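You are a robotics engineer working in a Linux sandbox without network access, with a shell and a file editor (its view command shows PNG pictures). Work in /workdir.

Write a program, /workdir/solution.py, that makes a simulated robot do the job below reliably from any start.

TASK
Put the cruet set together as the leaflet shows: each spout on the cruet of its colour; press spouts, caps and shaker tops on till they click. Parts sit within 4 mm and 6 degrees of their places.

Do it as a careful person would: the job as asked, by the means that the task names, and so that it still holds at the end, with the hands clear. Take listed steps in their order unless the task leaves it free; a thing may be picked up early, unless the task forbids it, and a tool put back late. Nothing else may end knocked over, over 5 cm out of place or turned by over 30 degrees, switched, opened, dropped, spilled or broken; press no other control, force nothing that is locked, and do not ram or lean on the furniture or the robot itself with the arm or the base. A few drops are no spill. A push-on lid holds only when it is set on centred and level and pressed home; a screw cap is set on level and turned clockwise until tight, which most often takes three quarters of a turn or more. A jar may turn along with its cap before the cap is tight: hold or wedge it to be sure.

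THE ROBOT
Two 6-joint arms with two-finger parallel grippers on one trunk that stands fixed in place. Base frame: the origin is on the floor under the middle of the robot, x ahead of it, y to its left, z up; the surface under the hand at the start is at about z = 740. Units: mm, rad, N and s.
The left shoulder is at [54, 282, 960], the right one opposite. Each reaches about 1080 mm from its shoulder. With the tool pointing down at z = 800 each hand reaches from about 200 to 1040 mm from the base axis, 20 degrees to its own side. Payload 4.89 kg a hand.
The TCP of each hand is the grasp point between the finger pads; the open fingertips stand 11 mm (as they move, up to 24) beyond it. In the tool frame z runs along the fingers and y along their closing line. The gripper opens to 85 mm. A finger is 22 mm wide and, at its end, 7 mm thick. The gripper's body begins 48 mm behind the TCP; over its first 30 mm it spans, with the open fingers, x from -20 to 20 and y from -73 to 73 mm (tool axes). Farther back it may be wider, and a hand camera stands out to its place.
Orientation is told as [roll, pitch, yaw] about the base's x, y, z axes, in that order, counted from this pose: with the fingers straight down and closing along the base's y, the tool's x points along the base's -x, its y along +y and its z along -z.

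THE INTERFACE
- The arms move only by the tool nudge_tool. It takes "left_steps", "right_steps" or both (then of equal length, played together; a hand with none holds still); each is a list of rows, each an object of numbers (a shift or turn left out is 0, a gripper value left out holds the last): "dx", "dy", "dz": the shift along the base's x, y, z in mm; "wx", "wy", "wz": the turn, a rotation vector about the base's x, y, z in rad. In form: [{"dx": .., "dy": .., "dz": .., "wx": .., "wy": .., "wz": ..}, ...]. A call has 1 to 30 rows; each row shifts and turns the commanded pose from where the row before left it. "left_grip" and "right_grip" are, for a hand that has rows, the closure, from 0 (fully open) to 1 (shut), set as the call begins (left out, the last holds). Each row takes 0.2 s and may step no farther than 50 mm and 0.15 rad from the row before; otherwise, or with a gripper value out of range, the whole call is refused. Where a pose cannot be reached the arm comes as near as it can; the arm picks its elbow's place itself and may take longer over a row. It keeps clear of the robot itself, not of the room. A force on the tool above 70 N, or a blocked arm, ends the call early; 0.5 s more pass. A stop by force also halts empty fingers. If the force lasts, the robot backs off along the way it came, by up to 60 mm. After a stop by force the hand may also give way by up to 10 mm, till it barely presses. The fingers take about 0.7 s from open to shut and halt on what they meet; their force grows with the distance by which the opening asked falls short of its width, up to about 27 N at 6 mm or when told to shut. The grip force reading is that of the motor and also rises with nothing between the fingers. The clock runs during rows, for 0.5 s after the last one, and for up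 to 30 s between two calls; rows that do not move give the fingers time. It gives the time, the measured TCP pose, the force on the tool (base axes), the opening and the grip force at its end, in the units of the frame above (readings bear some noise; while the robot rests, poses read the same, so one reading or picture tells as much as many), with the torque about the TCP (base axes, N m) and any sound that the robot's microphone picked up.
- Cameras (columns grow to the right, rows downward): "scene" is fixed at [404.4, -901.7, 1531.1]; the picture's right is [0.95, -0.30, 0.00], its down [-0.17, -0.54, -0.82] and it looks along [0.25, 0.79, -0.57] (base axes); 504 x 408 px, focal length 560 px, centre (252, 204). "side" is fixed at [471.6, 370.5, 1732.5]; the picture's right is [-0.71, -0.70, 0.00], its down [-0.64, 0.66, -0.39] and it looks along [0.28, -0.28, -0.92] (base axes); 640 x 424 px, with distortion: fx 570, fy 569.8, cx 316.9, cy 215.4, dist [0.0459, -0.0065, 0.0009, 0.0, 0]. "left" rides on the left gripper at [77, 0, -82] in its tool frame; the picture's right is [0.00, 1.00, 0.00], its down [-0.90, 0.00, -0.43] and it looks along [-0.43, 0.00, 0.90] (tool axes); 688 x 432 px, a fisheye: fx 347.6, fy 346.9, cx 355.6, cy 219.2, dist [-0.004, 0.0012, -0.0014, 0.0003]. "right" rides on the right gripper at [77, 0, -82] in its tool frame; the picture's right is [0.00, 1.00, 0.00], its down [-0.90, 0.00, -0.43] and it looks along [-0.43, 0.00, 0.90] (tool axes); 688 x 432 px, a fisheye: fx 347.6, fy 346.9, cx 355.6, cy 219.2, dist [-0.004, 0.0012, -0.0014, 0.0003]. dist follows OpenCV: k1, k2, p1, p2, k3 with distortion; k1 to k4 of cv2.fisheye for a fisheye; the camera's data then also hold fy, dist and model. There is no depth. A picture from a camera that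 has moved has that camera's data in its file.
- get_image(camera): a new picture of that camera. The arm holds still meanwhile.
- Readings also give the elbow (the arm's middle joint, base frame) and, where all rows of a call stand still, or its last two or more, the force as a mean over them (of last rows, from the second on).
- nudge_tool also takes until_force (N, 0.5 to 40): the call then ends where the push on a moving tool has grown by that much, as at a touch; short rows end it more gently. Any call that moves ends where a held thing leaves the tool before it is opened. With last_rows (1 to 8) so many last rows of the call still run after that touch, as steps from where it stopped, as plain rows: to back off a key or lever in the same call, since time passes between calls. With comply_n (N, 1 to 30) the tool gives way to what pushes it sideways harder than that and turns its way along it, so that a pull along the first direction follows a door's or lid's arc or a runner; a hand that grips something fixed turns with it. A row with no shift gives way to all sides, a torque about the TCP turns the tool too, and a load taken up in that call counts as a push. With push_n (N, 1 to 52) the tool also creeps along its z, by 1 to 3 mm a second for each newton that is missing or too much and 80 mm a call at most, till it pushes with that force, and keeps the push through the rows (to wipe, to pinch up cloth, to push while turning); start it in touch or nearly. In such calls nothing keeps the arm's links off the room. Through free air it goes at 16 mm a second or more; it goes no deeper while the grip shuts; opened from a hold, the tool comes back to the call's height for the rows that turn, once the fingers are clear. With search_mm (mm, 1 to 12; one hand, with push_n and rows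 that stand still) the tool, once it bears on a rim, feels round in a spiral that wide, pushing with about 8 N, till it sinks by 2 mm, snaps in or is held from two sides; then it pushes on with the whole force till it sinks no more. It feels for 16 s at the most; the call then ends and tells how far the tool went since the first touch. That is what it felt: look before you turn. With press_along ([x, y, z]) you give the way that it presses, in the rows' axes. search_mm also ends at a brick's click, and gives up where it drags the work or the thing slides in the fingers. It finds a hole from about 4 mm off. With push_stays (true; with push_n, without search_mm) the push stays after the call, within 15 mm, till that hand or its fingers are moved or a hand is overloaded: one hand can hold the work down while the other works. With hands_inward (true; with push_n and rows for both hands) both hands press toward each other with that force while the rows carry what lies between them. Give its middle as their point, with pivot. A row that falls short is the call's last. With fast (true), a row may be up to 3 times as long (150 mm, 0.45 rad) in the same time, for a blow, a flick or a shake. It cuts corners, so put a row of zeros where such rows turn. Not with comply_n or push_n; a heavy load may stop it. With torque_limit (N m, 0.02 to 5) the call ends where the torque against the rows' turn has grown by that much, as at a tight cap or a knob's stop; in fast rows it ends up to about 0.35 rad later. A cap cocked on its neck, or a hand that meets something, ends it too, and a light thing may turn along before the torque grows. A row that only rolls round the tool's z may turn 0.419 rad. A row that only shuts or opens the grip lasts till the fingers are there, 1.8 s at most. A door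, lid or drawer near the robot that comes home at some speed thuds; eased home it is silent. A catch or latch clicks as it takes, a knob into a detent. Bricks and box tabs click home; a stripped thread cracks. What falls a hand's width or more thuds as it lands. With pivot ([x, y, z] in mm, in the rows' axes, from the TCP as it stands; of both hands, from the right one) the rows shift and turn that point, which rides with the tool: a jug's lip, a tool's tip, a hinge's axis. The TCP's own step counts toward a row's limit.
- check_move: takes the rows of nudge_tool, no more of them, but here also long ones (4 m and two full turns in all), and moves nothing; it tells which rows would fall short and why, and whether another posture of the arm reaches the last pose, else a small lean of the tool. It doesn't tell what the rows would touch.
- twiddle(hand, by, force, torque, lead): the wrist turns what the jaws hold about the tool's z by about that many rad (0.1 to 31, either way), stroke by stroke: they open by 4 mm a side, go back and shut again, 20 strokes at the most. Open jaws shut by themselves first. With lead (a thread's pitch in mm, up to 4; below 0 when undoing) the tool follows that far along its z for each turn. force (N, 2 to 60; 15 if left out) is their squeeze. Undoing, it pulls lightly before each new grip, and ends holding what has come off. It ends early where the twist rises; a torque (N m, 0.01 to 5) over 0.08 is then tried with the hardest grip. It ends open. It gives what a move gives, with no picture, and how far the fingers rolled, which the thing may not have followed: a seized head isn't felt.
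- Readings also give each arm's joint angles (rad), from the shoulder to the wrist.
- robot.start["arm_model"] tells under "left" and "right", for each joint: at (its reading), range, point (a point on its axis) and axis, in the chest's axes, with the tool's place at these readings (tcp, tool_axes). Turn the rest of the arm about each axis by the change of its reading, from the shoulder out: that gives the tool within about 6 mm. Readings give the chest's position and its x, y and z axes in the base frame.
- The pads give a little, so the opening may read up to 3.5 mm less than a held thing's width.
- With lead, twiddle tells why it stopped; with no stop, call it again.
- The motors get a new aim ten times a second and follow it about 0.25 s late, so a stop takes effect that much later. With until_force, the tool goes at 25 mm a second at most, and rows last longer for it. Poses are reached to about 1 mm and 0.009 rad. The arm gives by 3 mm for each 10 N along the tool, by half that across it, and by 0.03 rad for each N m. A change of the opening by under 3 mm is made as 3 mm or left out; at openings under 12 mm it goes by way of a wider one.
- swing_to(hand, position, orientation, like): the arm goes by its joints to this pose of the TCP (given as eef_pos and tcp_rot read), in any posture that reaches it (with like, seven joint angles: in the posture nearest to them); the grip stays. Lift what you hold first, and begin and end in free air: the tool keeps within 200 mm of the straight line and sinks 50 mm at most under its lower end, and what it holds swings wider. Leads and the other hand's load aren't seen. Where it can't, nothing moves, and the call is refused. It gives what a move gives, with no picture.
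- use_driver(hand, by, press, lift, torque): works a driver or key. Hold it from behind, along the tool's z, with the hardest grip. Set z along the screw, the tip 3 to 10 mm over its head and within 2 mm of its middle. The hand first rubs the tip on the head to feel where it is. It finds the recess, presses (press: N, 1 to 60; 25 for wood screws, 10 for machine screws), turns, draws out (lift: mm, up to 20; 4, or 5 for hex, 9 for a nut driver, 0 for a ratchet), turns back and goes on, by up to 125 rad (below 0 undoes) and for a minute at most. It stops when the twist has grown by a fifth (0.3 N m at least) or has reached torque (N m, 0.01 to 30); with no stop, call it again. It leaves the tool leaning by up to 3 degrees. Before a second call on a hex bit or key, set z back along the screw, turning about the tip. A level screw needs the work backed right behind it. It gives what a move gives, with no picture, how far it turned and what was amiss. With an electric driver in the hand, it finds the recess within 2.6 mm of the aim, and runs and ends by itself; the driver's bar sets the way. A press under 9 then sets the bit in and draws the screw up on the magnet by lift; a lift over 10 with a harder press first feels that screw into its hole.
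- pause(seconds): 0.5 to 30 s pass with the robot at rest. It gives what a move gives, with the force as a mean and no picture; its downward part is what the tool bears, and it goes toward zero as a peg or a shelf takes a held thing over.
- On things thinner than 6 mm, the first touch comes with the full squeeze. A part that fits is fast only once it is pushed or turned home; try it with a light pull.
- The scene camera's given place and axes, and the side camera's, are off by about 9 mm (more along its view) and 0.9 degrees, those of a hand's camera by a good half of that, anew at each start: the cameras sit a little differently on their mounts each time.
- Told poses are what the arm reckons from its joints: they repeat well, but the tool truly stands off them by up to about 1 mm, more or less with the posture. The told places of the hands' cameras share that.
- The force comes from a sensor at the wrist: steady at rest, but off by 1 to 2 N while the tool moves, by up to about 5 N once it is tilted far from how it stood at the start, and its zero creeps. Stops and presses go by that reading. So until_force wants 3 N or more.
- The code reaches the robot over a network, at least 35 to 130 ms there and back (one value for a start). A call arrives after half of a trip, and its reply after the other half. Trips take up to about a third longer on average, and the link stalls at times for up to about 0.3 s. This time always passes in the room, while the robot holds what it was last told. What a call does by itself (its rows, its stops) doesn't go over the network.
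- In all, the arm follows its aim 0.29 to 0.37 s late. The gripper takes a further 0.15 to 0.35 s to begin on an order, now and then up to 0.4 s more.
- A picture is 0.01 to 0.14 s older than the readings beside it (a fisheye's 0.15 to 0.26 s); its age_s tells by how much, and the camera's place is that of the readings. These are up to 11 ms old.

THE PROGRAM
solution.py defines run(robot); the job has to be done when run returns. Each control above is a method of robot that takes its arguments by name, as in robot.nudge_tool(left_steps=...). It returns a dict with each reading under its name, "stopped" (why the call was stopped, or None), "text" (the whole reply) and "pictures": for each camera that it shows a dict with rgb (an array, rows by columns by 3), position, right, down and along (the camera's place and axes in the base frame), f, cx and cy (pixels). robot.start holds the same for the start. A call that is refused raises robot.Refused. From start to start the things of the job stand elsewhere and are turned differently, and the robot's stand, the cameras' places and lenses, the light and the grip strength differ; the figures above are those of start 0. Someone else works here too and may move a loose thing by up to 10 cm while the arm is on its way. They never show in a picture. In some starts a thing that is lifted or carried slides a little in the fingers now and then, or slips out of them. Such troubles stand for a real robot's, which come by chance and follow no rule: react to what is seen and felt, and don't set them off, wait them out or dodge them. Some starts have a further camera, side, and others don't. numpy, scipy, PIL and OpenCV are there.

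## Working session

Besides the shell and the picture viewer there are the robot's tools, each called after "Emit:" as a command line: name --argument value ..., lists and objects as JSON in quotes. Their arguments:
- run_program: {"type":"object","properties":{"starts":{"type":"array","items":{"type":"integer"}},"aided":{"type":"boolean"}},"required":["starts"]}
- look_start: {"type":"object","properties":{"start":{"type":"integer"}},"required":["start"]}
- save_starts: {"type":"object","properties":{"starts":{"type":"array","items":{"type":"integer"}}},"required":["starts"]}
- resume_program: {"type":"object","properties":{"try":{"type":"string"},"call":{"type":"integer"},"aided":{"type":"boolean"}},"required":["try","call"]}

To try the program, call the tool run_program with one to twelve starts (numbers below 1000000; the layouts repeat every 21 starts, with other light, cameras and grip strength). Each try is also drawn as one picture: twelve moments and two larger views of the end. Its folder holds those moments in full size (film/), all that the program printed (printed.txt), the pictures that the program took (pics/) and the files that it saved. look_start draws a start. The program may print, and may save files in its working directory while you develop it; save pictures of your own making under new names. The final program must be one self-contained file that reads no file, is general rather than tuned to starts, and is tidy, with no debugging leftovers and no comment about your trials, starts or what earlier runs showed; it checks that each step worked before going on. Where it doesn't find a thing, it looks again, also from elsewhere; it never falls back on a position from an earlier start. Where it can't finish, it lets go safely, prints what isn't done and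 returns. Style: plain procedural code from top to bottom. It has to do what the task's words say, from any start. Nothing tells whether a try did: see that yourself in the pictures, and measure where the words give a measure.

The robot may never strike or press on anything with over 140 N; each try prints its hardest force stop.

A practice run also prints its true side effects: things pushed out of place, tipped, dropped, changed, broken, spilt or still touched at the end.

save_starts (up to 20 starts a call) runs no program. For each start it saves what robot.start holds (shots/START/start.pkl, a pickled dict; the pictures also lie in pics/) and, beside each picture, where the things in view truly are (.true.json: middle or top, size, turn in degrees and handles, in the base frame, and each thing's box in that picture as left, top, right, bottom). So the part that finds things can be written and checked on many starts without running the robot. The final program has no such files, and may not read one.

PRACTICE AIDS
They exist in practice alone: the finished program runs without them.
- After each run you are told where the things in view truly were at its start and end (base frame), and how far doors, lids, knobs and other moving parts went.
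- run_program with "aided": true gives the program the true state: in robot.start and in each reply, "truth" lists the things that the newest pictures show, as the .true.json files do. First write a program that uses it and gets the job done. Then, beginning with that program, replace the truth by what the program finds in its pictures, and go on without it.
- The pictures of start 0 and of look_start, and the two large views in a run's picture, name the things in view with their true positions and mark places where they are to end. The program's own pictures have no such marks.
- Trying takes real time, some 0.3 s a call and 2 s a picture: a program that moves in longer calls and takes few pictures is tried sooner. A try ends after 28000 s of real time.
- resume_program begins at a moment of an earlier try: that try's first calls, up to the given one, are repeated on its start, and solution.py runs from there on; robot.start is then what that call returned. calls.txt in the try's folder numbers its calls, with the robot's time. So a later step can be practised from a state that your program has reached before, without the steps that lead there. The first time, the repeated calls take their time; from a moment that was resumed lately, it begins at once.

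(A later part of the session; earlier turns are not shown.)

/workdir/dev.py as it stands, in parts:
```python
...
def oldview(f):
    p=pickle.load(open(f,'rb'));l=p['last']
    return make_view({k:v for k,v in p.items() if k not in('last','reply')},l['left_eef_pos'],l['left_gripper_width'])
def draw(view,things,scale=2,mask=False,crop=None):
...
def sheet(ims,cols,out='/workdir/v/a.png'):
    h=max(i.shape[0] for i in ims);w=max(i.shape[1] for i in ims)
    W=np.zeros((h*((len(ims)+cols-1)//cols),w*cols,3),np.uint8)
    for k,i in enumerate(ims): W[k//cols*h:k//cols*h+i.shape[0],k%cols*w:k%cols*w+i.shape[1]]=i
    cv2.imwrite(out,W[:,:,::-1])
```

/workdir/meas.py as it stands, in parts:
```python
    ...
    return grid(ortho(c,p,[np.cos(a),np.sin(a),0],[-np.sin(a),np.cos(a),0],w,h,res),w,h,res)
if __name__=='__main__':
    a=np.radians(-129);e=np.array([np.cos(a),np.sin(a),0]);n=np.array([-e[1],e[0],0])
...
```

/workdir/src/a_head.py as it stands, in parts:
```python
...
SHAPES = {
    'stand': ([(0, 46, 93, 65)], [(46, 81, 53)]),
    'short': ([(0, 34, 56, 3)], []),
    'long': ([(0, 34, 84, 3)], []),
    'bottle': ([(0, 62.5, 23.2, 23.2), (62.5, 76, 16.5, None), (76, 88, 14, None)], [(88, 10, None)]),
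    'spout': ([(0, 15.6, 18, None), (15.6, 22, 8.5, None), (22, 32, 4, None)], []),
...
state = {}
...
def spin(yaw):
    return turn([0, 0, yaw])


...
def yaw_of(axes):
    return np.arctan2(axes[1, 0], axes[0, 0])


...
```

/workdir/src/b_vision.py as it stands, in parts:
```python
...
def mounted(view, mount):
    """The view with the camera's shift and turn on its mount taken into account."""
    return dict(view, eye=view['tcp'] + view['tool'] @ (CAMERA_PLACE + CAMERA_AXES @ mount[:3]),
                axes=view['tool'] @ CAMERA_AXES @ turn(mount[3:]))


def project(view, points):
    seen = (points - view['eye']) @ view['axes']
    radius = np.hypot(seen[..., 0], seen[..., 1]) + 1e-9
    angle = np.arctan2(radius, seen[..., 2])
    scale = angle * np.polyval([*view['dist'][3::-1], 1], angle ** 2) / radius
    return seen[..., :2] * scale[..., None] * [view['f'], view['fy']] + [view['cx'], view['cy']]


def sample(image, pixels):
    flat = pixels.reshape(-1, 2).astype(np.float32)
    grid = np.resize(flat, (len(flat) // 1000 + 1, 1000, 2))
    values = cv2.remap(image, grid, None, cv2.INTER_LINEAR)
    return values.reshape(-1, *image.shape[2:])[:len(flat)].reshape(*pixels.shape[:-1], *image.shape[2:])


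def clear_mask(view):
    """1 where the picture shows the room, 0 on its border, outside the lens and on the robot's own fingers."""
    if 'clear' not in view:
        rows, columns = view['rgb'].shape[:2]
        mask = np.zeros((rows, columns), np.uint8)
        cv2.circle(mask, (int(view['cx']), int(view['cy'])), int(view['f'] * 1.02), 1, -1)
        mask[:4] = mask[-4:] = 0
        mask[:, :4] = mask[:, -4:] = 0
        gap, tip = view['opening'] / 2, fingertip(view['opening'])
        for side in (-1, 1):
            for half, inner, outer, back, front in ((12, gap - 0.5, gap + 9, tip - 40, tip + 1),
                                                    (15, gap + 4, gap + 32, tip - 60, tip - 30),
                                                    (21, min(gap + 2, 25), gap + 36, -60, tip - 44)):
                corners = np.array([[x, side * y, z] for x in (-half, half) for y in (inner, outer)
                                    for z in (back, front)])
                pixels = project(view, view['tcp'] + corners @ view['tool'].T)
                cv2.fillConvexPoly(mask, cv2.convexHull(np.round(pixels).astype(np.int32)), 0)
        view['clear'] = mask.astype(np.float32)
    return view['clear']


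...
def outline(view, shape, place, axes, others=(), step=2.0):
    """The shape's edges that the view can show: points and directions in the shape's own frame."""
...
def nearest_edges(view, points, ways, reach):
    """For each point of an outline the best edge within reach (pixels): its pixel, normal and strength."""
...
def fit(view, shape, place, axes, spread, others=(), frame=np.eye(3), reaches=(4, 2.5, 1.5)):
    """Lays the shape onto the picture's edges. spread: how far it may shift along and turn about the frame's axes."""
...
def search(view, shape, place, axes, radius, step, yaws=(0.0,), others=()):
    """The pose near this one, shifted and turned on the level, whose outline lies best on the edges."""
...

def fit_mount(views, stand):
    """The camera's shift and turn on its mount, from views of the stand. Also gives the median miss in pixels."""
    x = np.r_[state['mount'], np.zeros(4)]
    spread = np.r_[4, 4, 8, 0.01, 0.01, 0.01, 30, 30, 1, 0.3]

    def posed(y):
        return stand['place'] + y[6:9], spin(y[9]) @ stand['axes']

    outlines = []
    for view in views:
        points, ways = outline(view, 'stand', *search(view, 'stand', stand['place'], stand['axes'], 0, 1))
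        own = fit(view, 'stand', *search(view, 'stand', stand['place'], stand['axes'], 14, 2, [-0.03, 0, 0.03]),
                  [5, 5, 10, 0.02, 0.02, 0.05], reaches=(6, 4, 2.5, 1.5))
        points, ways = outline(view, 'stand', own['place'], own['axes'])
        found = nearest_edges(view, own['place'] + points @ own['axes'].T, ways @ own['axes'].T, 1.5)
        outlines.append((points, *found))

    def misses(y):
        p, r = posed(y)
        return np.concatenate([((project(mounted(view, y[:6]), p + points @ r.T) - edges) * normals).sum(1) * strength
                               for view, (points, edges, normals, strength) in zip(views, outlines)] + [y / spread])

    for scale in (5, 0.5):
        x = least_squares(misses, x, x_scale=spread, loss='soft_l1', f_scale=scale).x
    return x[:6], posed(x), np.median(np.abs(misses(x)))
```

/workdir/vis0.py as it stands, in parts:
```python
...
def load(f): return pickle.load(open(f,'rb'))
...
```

View /workdir/v/a.png

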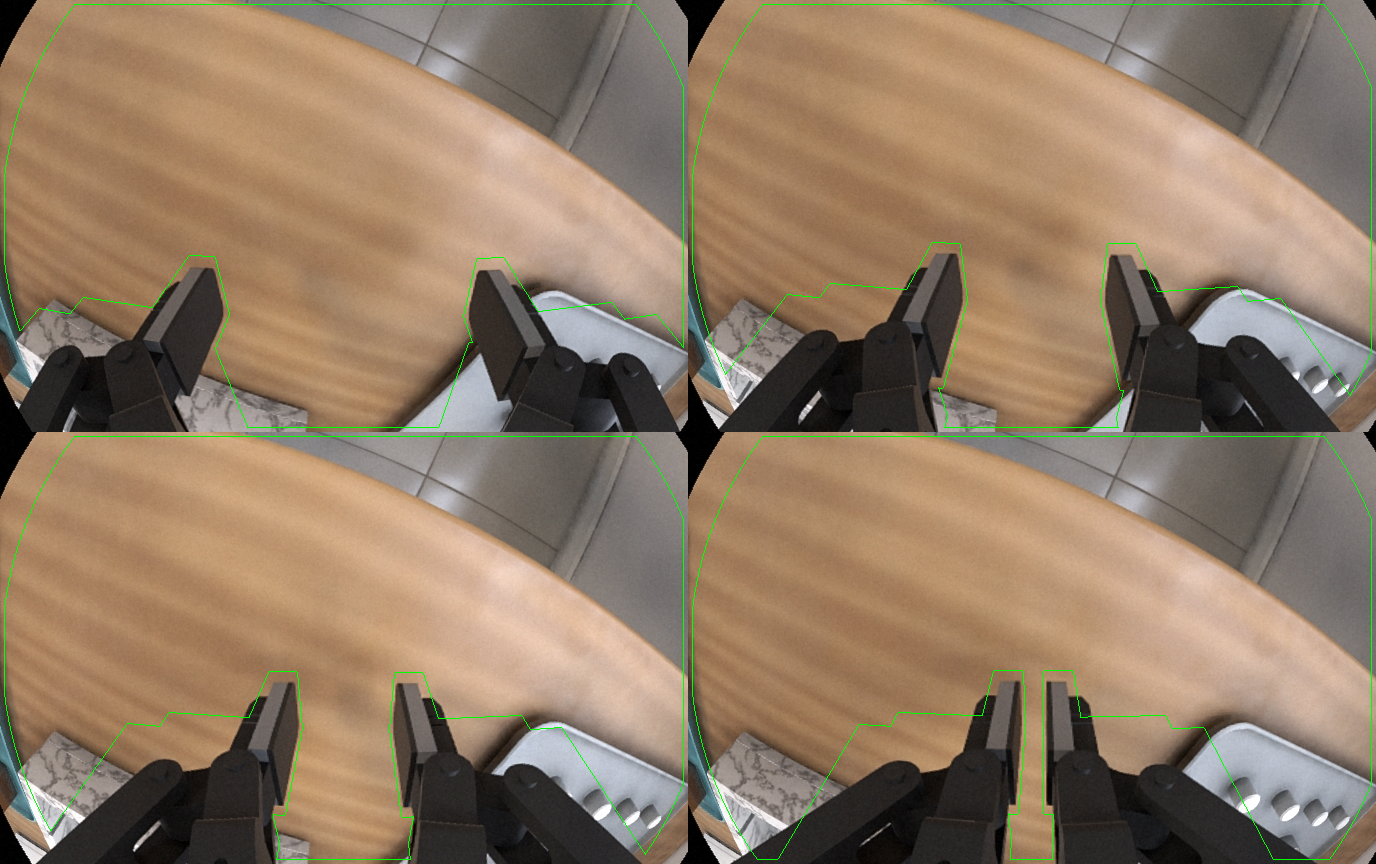

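```bash
cd /workdir; python3 - <<'E'
s=open('src/b_vision.py').read()
a=s.index('def fit_mount')
s=s[:a]+'''def fit_mount(views, stand):
    """The camera's shift and turn on its mount, from views of the stand. Also gives the median miss in pixels."""
    x = np.r_[state['mount'], np.zeros(4)]
    spread = np.r_[4, 4, 8, 0.01, 0.01, 0.01, 30, 30, 0.5, 0.3]

    def posed(y):
        return stand['place'] + y[6:9], spin(y[9]) @ stand['axes']

    def misses(y):
        p, r = posed(y)
        return np.concatenate([((project(mounted(view, y[:6]), p + points @ r.T) - edges) * normals).sum(1) * strength
                               for view, (points, edges, normals, strength) in zip(views, outlines)] + [y / spread])

    for lifts, radius in ((np.arange(-15, 16, 3), 16), ([0], 4)):
        outlines = []
        place, axes = posed(x)
        for view in views:
            view = mounted(view, x[:6])
            own = max((fit(view, 'stand', *search(view, 'stand', place + lift * UP, axes, radius, 2, [-0.03, 0, 0.03]),
                           [5, 5, 5, 0.01, 0.01, 0.05]) for lift in lifts), key=lambda found: found['score'])
            points, ways = outline(view, 'stand', own['place'], own['axes'])
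            edges = nearest_edges(view, own['place'] + points @ own['axes'].T, ways @ own['axes'].T, 1.5)
            outlines.append((points, *edges))
        for scale in (5, 0.5):
            x = least_squares(misses, x, x_scale=spread, loss='soft_l1', f_scale=scale).x
    return x[:6], posed(x), np.median(np.abs(misses(x)))

'''
s=s.replace('''((12, gap - 0.5, gap + 9, tip - 40, tip + 1),
                                                    (15, gap + 4, gap + 32, tip - 60, tip - 30),
                                                    (21, min(gap + 2, 25), gap + 36, -60, tip - 44)):''','''((11.7, gap - 0.4, gap + 9, tip - 39, tip + 0.5),
                                                    (14, gap + 6, gap + 16, tip - 48, tip - 12),
                                                    (20, min(gap + 2, 22), gap + 36, -62, tip - 46)):''')
open('src/b_vision.py','w').write(s)
E
cat > t1.py <<'E'
from dev import *
import time
np.set_printoptions(precision=2,suppress=True,linewidth=150)
for D,c,a in (('runs/003_start6/',[863,18,740],-137),('runs/005_start0/',[794,96,740],143)):
    state['mount']=np.zeros(6)
    views=[oldview(D+f'c{i}.pkl') for i in range(9)]
    st=dict(place=np.array(c,float),axes=spin(np.radians(a)))
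    for sel in (range(9),range(1,9),(1,3,5,6),(2,4,6,7),(1,2,3,4,5)):
        t=time.time();m,(p,r),res=fit_mount([views[i] for i in sel],st)
        print(list(sel),m[:3],np.degrees(m[3:]),p,round(np.degrees(yaw_of(r)),2),round(res,3),round(time.time()-t,1))
    m,(p,r),res=fit_mount(views[1:],st);state['mount']=m;np.save(D+'mount.npy',m)
    for i in range(9):
        v=mounted(views[i],m);f=fit(v,'stand',p,r,[5,5,0,0,0,.05]);g=fit(v,'stand',p,r,[5,5,5,0,0,.05])
        print(i,f['place']-p,round(np.degrees(yaw_of(f['axes'])),2),round(f['score'],2),g['place']-p)
ims=[]
for n,sh,c,a in (('b4','bottle',[670,-70,744],-136),('b5','bottle',[670,-70,744],-136),('b3','bottle',[670,-70,744],-136),('b4','bottle',[613,-126,744],-136),('b5','bottle',[613,-126,744],-136),('b5','bottle',[556,-181,744],-136),('b5','bottle',[726,-127,744],-136),
   ('b0','spout',[602,10,744],0),('b1','spout',[602,10,744],0),('b4','spout',[602,10,744],0),('b3','spout',[602,10,744],0),('b4','spout',[491,-139,744],0),
   ('d0','cap',[905,352,744],0),('d1','cap',[905,352,744],0),('d3','cap',[905,352,744],0),('d4','cap',[905,352,744],0),
   ('d0','top',[908,267,744],0),('d1','top',[908,267,744],0),('d2','top',[908,267,744],0),('d3','top',[908,267,744],0),
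   ('d0','short',[974,265,744],-129),('d2','short',[974,265,744],-129),('d3','short',[974,265,744],-129),('d3','short',[1017,231,744],-129)):
    v=oldview(D+n+'.pkl');p,r=search(v,sh,np.array(c,float),spin(np.radians(a)),8,1)
    rd=sh in('spout','cap','top')
    f=fit(v,sh,p,r,[3,3,0,0,0,0 if rd else .1]);g=fit(v,sh,p,r,[3,3,3,0,0,0 if rd else .1])
    print(n,sh,f['place']-c,round(np.degrees(yaw_of(f['axes'])),1),round(f['score'],2),f['count'],g['place']-c,round(g['score'],2))
    ims.append(draw(v,[f],2,crop=(f['place']+[0,0,SHAPES[sh][0][-1][1]/2],75)))
sheet(ims,6)
E
python3 t1.py
```

```text
[0, 1, 2, 3, 4, 5, 6, 7, 8] [2.29 6.4  6.97] [ 0.23  0.42 -0.28] [862.06  17.25 740.08] -137.01 0.231 3.0
[1, 2, 3, 4, 5, 6, 7, 8] [2.71 6.22 7.04] [ 0.19  0.32 -0.28] [862.06  17.24 740.02] -137.03 0.224 2.7
[1, 3, 5, 6] [3.03 5.84 7.49] [0.16 0.17 0.08] [861.99  17.   739.56] -137.52 0.189 1.4
[2, 4, 6, 7] [4.02 6.26 6.94] [ 0.21  0.04 -0.25] [861.93  17.27 739.99] -137.16 0.258 1.4
[1, 2, 3, 4, 5] [3.51 5.96 7.14] [0.15 0.05 0.15] [861.93  16.93 740.  ] -137.47 0.181 1.8
0 [-0.21 -0.49  0.  ] -137.08 0.44 [-0.35 -0.43  0.37]
1 [0.21 0.03 0.  ] -137.31 0.49 [0.21 0.03 0.06]
2 [ 0.01 -0.05  0.  ] -137.01 0.46 [-0.1   0.05  0.41]
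3 [0.13 0.04 0.  ] -136.76 0.49 [0.09 0.07 0.15]
4 [0.11 0.14 0.  ] -136.74 0.52 [ 0.13  0.14 -0.1 ]
5 [-0.12  0.04  0.  ] -137.05 0.51 [-0.12  0.05 -0.01]
6 [-0.36 -0.31  0.  ] -137.31 0.45 [-0.36 -0.31  0.  ]
7 [-0.57  0.6   0.  ] -137.4 0.44 [-0.54  0.6  -0.04]
8 [-0.04 -0.3   0.  ] -136.82 0.4 [-0.43 -0.07  0.45]
[0, 1, 2, 3, 4, 5, 6, 7, 8] [ -1.41   1.07 -10.23] [ 0.37 -0.2   0.06] [794.91  96.39 740.54] 142.52 0.16 3.0
[1, 2, 3, 4, 5, 6, 7, 8] [ -1.3    1.18 -10.26] [ 0.4  -0.23  0.06] [794.91  96.39 740.55] 142.51 0.154 2.7
[1, 3, 5, 6] [ -1.24   1.21 -10.3 ] [ 0.41 -0.22 -0.08] [794.89  96.38 740.53] 142.64 0.138 1.3
[2, 4, 6, 7] [ -1.52   1.19 -10.03] [ 0.42 -0.17  0.03] [794.99  96.36 740.35] 142.54 0.167 1.4
[1, 2, 3, 4, 5] [-1.38  0.68 -9.79] [ 0.33 -0.19 -0.07] [794.91  96.39 739.97] 142.66 0.141 1.6
0 [-0.23 -0.04  0.  ] 142.47 0.45 [-0.52  0.06  0.89]
1 [-0.04 -0.08  0.  ] 142.52 0.47 [-0.04 -0.09 -0.05]
2 [0.02 0.05 0.  ] 142.52 0.45 [0.02 0.06 0.09]
3 [-0.07 -0.05  0.  ] 142.52 0.48 [-0.08 -0.05  0.02]
4 [ 0.02 -0.06  0.  ] 142.53 0.5 [ 0.04 -0.02 -0.15]
5 [ 0.03 -0.01  0.  ] 142.52 0.51 [ 0.04  0.03 -0.16]
6 [-0.03  0.03  0.  ] 142.5 0.43 [-0.11  0.05  0.12]
7 [0.15 0.04 0.  ] 142.45 0.42 [0.   0.2  0.41]
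8 [-0.04  0.18  0.  ] 142.55 0.46 [-0.05  0.18  0.09]
b4 bottle [ 1.19 -0.24  0.  ] -135.5 0.36 242 [ 1.73 -0.7  -0.99] 0.37
b5 bottle [0.57 0.81 0.  ] -135.7 0.42 235 [ 0.62  0.76 -0.2 ] 0.42
b3 bottle [ 3.22 -1.87  0.  ] -136.2 0.32 269 [ 4.08 -2.87 -0.96] 0.35
b4 bottle [ 0.69 -1.37  0.  ] -136.5 0.25 228 [ 1.2  -4.04 -5.54] 0.31
b5 bottle [0.56 1.04 0.  ] -133.0 0.28 268 [-0.03 -0.85 -2.73] 0.31
b5 bottle [ 0.12 -0.41  0.  ] -134.9 0.3 300 [-1.41 -2.68 -2.79] 0.32
b5 bottle [0.93 0.17 0.  ] -135.3 0.3 246 [ 2.77 -1.3  -2.77] 0.31
b0 spout [0.63 0.56 0.  ] 0.0 0.32 138 [ 1.08 -0.05 -2.11] 0.33
b1 spout [0.64 0.17 0.  ] 0.0 0.3 136 [ 1.91 -1.04 -2.68] 0.31
b4 spout [0.93 0.99 0.  ] 0.0 0.31 98 [ 0.79  0.6  -4.21] 0.33
b3 spout [0.57 0.19 0.  ] 0.0 0.31 128 [ 1.37 -0.59 -1.87] 0.32
b4 spout [0.24 0.28 0.  ] 0.0 0.33 139 [-1.33 -1.99 -2.85] 0.34
d0 cap [0.68 0.25 0.  ] 0.0 0.44 63 [0.44 0.36 0.71] 0.45
d1 cap [ 1.07 -0.01  0.  ] 0.0 0.37 69 [0.15 0.52 0.89] 0.38
d3 cap [1.02 2.33 0.  ] 0.0 0.46 72 [0.86 1.79 0.26] 0.46
d4 cap [ 1.85 -0.4   0.  ] 0.0 0.36 72 [0.76 0.26 0.62] 0.35
d0 top [-2.29  1.33  0.  ] 0.0 0.42 144 [-2.19  1.17 -0.25] 0.42
d1 top [-1.7   0.74  0.  ] 0.0 0.37 148 [-2.33  1.76  0.63] 0.38
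d2 top [-2.07  0.57  0.  ] 0.0 0.4 145 [-2.37  1.46  0.72] 0.43
d3 top [-1.91  3.47  0.  ] 0.0 0.43 145 [-2.5   2.36  1.03] 0.43
d0 short [ 0.82 -0.46  0.  ] -128.8 0.48 196 [ 0.64 -0.27  0.23] 0.48
d2 short [ 1.39 -1.86  0.  ] -129.1 0.48 202 [0.54 0.09 0.79] 0.53
d3 short [1.47 1.43 0.  ] -128.7 0.42 219 [ 2.52  2.22 -1.1 ] 0.44
d3 short [1.75 0.63 0.  ] -128.7 0.43 189 [ 2.66  0.91 -0.61] 0.43
```

View /workdir/v/a.png

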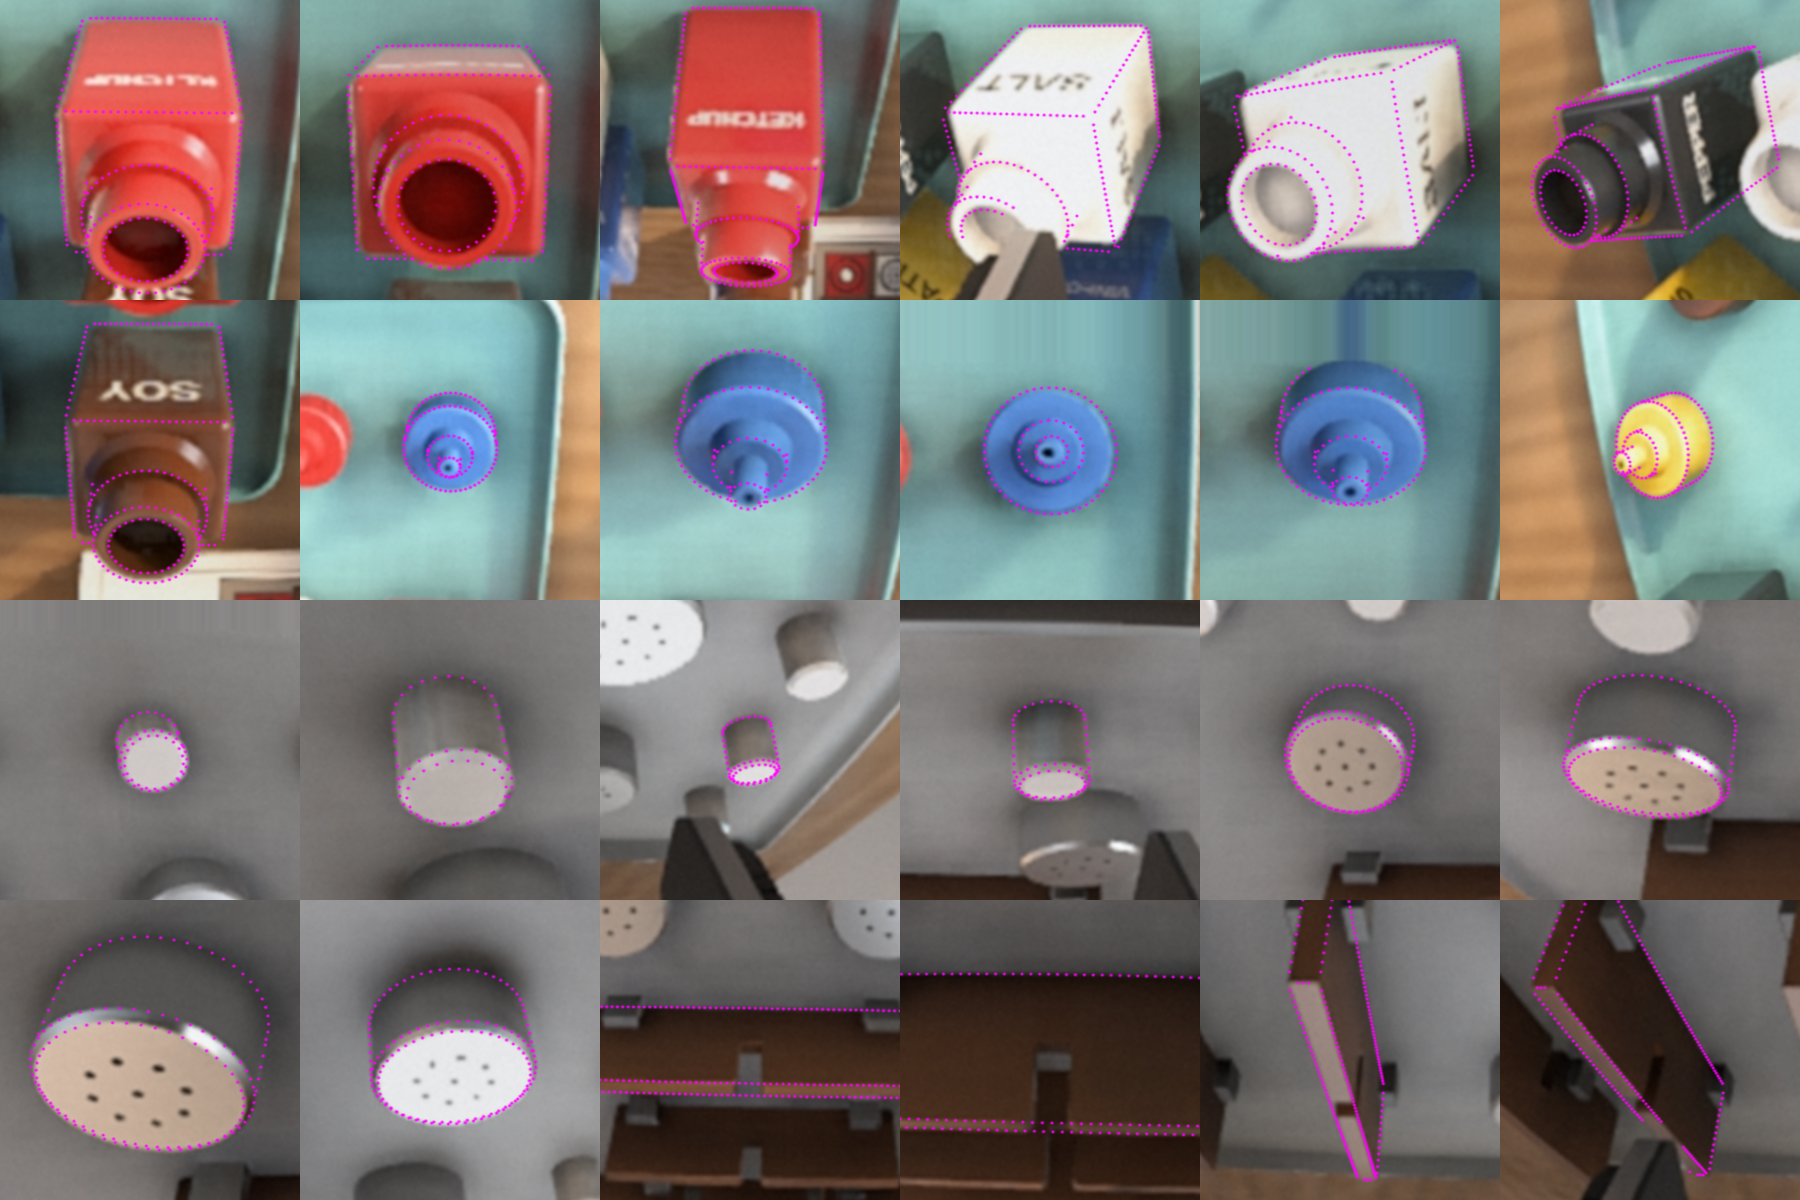

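```bash
cd /workdir
cat > t2.py <<'E'
from dev import *
from scipy.optimize import minimize
np.set_printoptions(precision=2,suppress=True,linewidth=150)
D='runs/005_start0/';state['mount']=np.load(D+'mount.npy')
def dims(shape,build,x0,objs,free_pos=True):
    x=np.array(x0,float)
    poses=[(np.array(c,float),spin(np.radians(a))) for c,a,_ in objs]
    V=[[oldview(f) for f in fs] for _,_,fs in objs]
    y=np.r_[x,np.zeros(3*len(objs))]
    for reach in (5,4,3,2,2,1.5,1.5):
        SHAPES[shape]=build(y[:len(x)]);data=[]
        for k,(p,r) in enumerate(poses):
            d=y[len(x)+3*k:][:3];P=p+[d[0],d[1],0];R=spin(d[2]*.01)@r
            for v in V[k]:
                pts,w=outline(v,shape,P,R);J=[]
                # derivative of points wrt dims by nearest neighbour
                for i in range(len(x)):
                    z=y[:len(x)].copy();z[i]+=.02;SHAPES[shape]=build(z);q,_=outline(v,shape,P,R)
                    dd=q[None]-pts[:,None];j=np.linalg.norm(dd,axis=2).argmin(1);e=dd[np.arange(len(pts)),j]/.02;e[np.linalg.norm(e,axis=1)>3]=0;J.append(e)
                SHAPES[shape]=build(y[:len(x)])
                data.append((k,v,pts,np.array(J),*nearest_edges(v,P+pts@R.T,w@R.T,reach)))
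        y0=y.copy()
        def f(y):
            out=[]
            for k,v,pts,J,e,n,s in data:
                d=y[len(x)+3*k:][:3];p,r=poses[k];q=pts+np.tensordot(y[:len(x)]-y0[:len(x)],J,1)
                out.append(((project(v,p+[d[0],d[1],0]+q@(spin(d[2]*.01)@r).T)-e)*n).sum(1)*s)
            return np.concatenate(out+[(y-y0)*.1])
        r=least_squares(f,y,loss='cauchy',f_scale=.2*reach);y=r.x
    print(shape,y[:len(x)],y[len(x):],np.median(abs(r.fun)))
    SHAPES[shape]=build(y[:len(x)])
    return [dict(shape=shape,place=p+[*y[len(x)+3*k:][:2],0],axes=spin(y[len(x)+3*k+2]*.01)@r) for k,(p,r) in enumerate(poses)],V
if __name__=='__main__':
    fs=[D+f'{n}.pkl' for n in('b3','b4','b5','b0')]
    dims('bottle',lambda x:([(0,x[0],x[1],x[1]),(x[0],x[2],x[3],None),(x[2],x[4],x[5],None)],[(x[4],x[6],None)]),[62.5,23.2,76,16.5,88,14,10],
     [([670,-70,744.5],-136,fs),([613,-126,744.5],-136,fs),([726,-127,744.5],-136,fs[:3]),([556,-181,744.5],-136,fs)])
    dims('spout',lambda x:([(0,x[0],x[1],None),(x[0],x[2],x[3],None),(x[2],x[4],x[5],None)],[]),[15.6,18,22,8.5,32,4],
     [([602,10,744.5],0,[D+f'b{n}.pkl' for n in range(5)]),([491,-139,744.5],0,[D+f'b{n}.pkl' for n in (0,3,4)])])
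    v=oldview('runs/002_start0/tray0.pkl');a=np.radians(-39)
    ims=[]
    for v,c,a in((v,[974,265,754],-129),(oldview(D+'c0.pkl'),[600,-110,754],-136),(oldview(D+'b0.pkl'),[600,-110,754],-136)):
        X,Y=np.meshgrid(np.arange(-190,190,.6),np.arange(190,-190,-.6));P=np.stack([X,Y,0*X],-1)@spin(np.radians(a)).T+c
        im=np.ascontiguousarray(sample(v['rgb'],project(v,P)))
        for k in range(-180,181,20):
            u=int((k+190)/.6);cv2.line(im,(u,0),(u,10),(255,0,255));cv2.putText(im,str(k),(u-12,22),0,.3,(255,0,255));cv2.line(im,(0,633-u),(10,633-u),(255,0,255));cv2.putText(im,str(k),(12,636-u),0,.3,(255,0,255))
        ims.append(im)
    sheet(ims,3)
E
python3 t2.py
```

```text
bottle [61.19 22.37 75.98 16.71 87.76 13.25 10.17] [ 1.1   0.4  -1.46  0.56  0.42  1.29  0.88  0.09 -3.6   0.2  -0.78  6.01] 0.21369485573778388
spout [14.83 17.68 22.25  7.92 32.06  3.58] [  0.55   0.45 -30.79   0.08   0.13  -0.08] 0.16319012936124622
```

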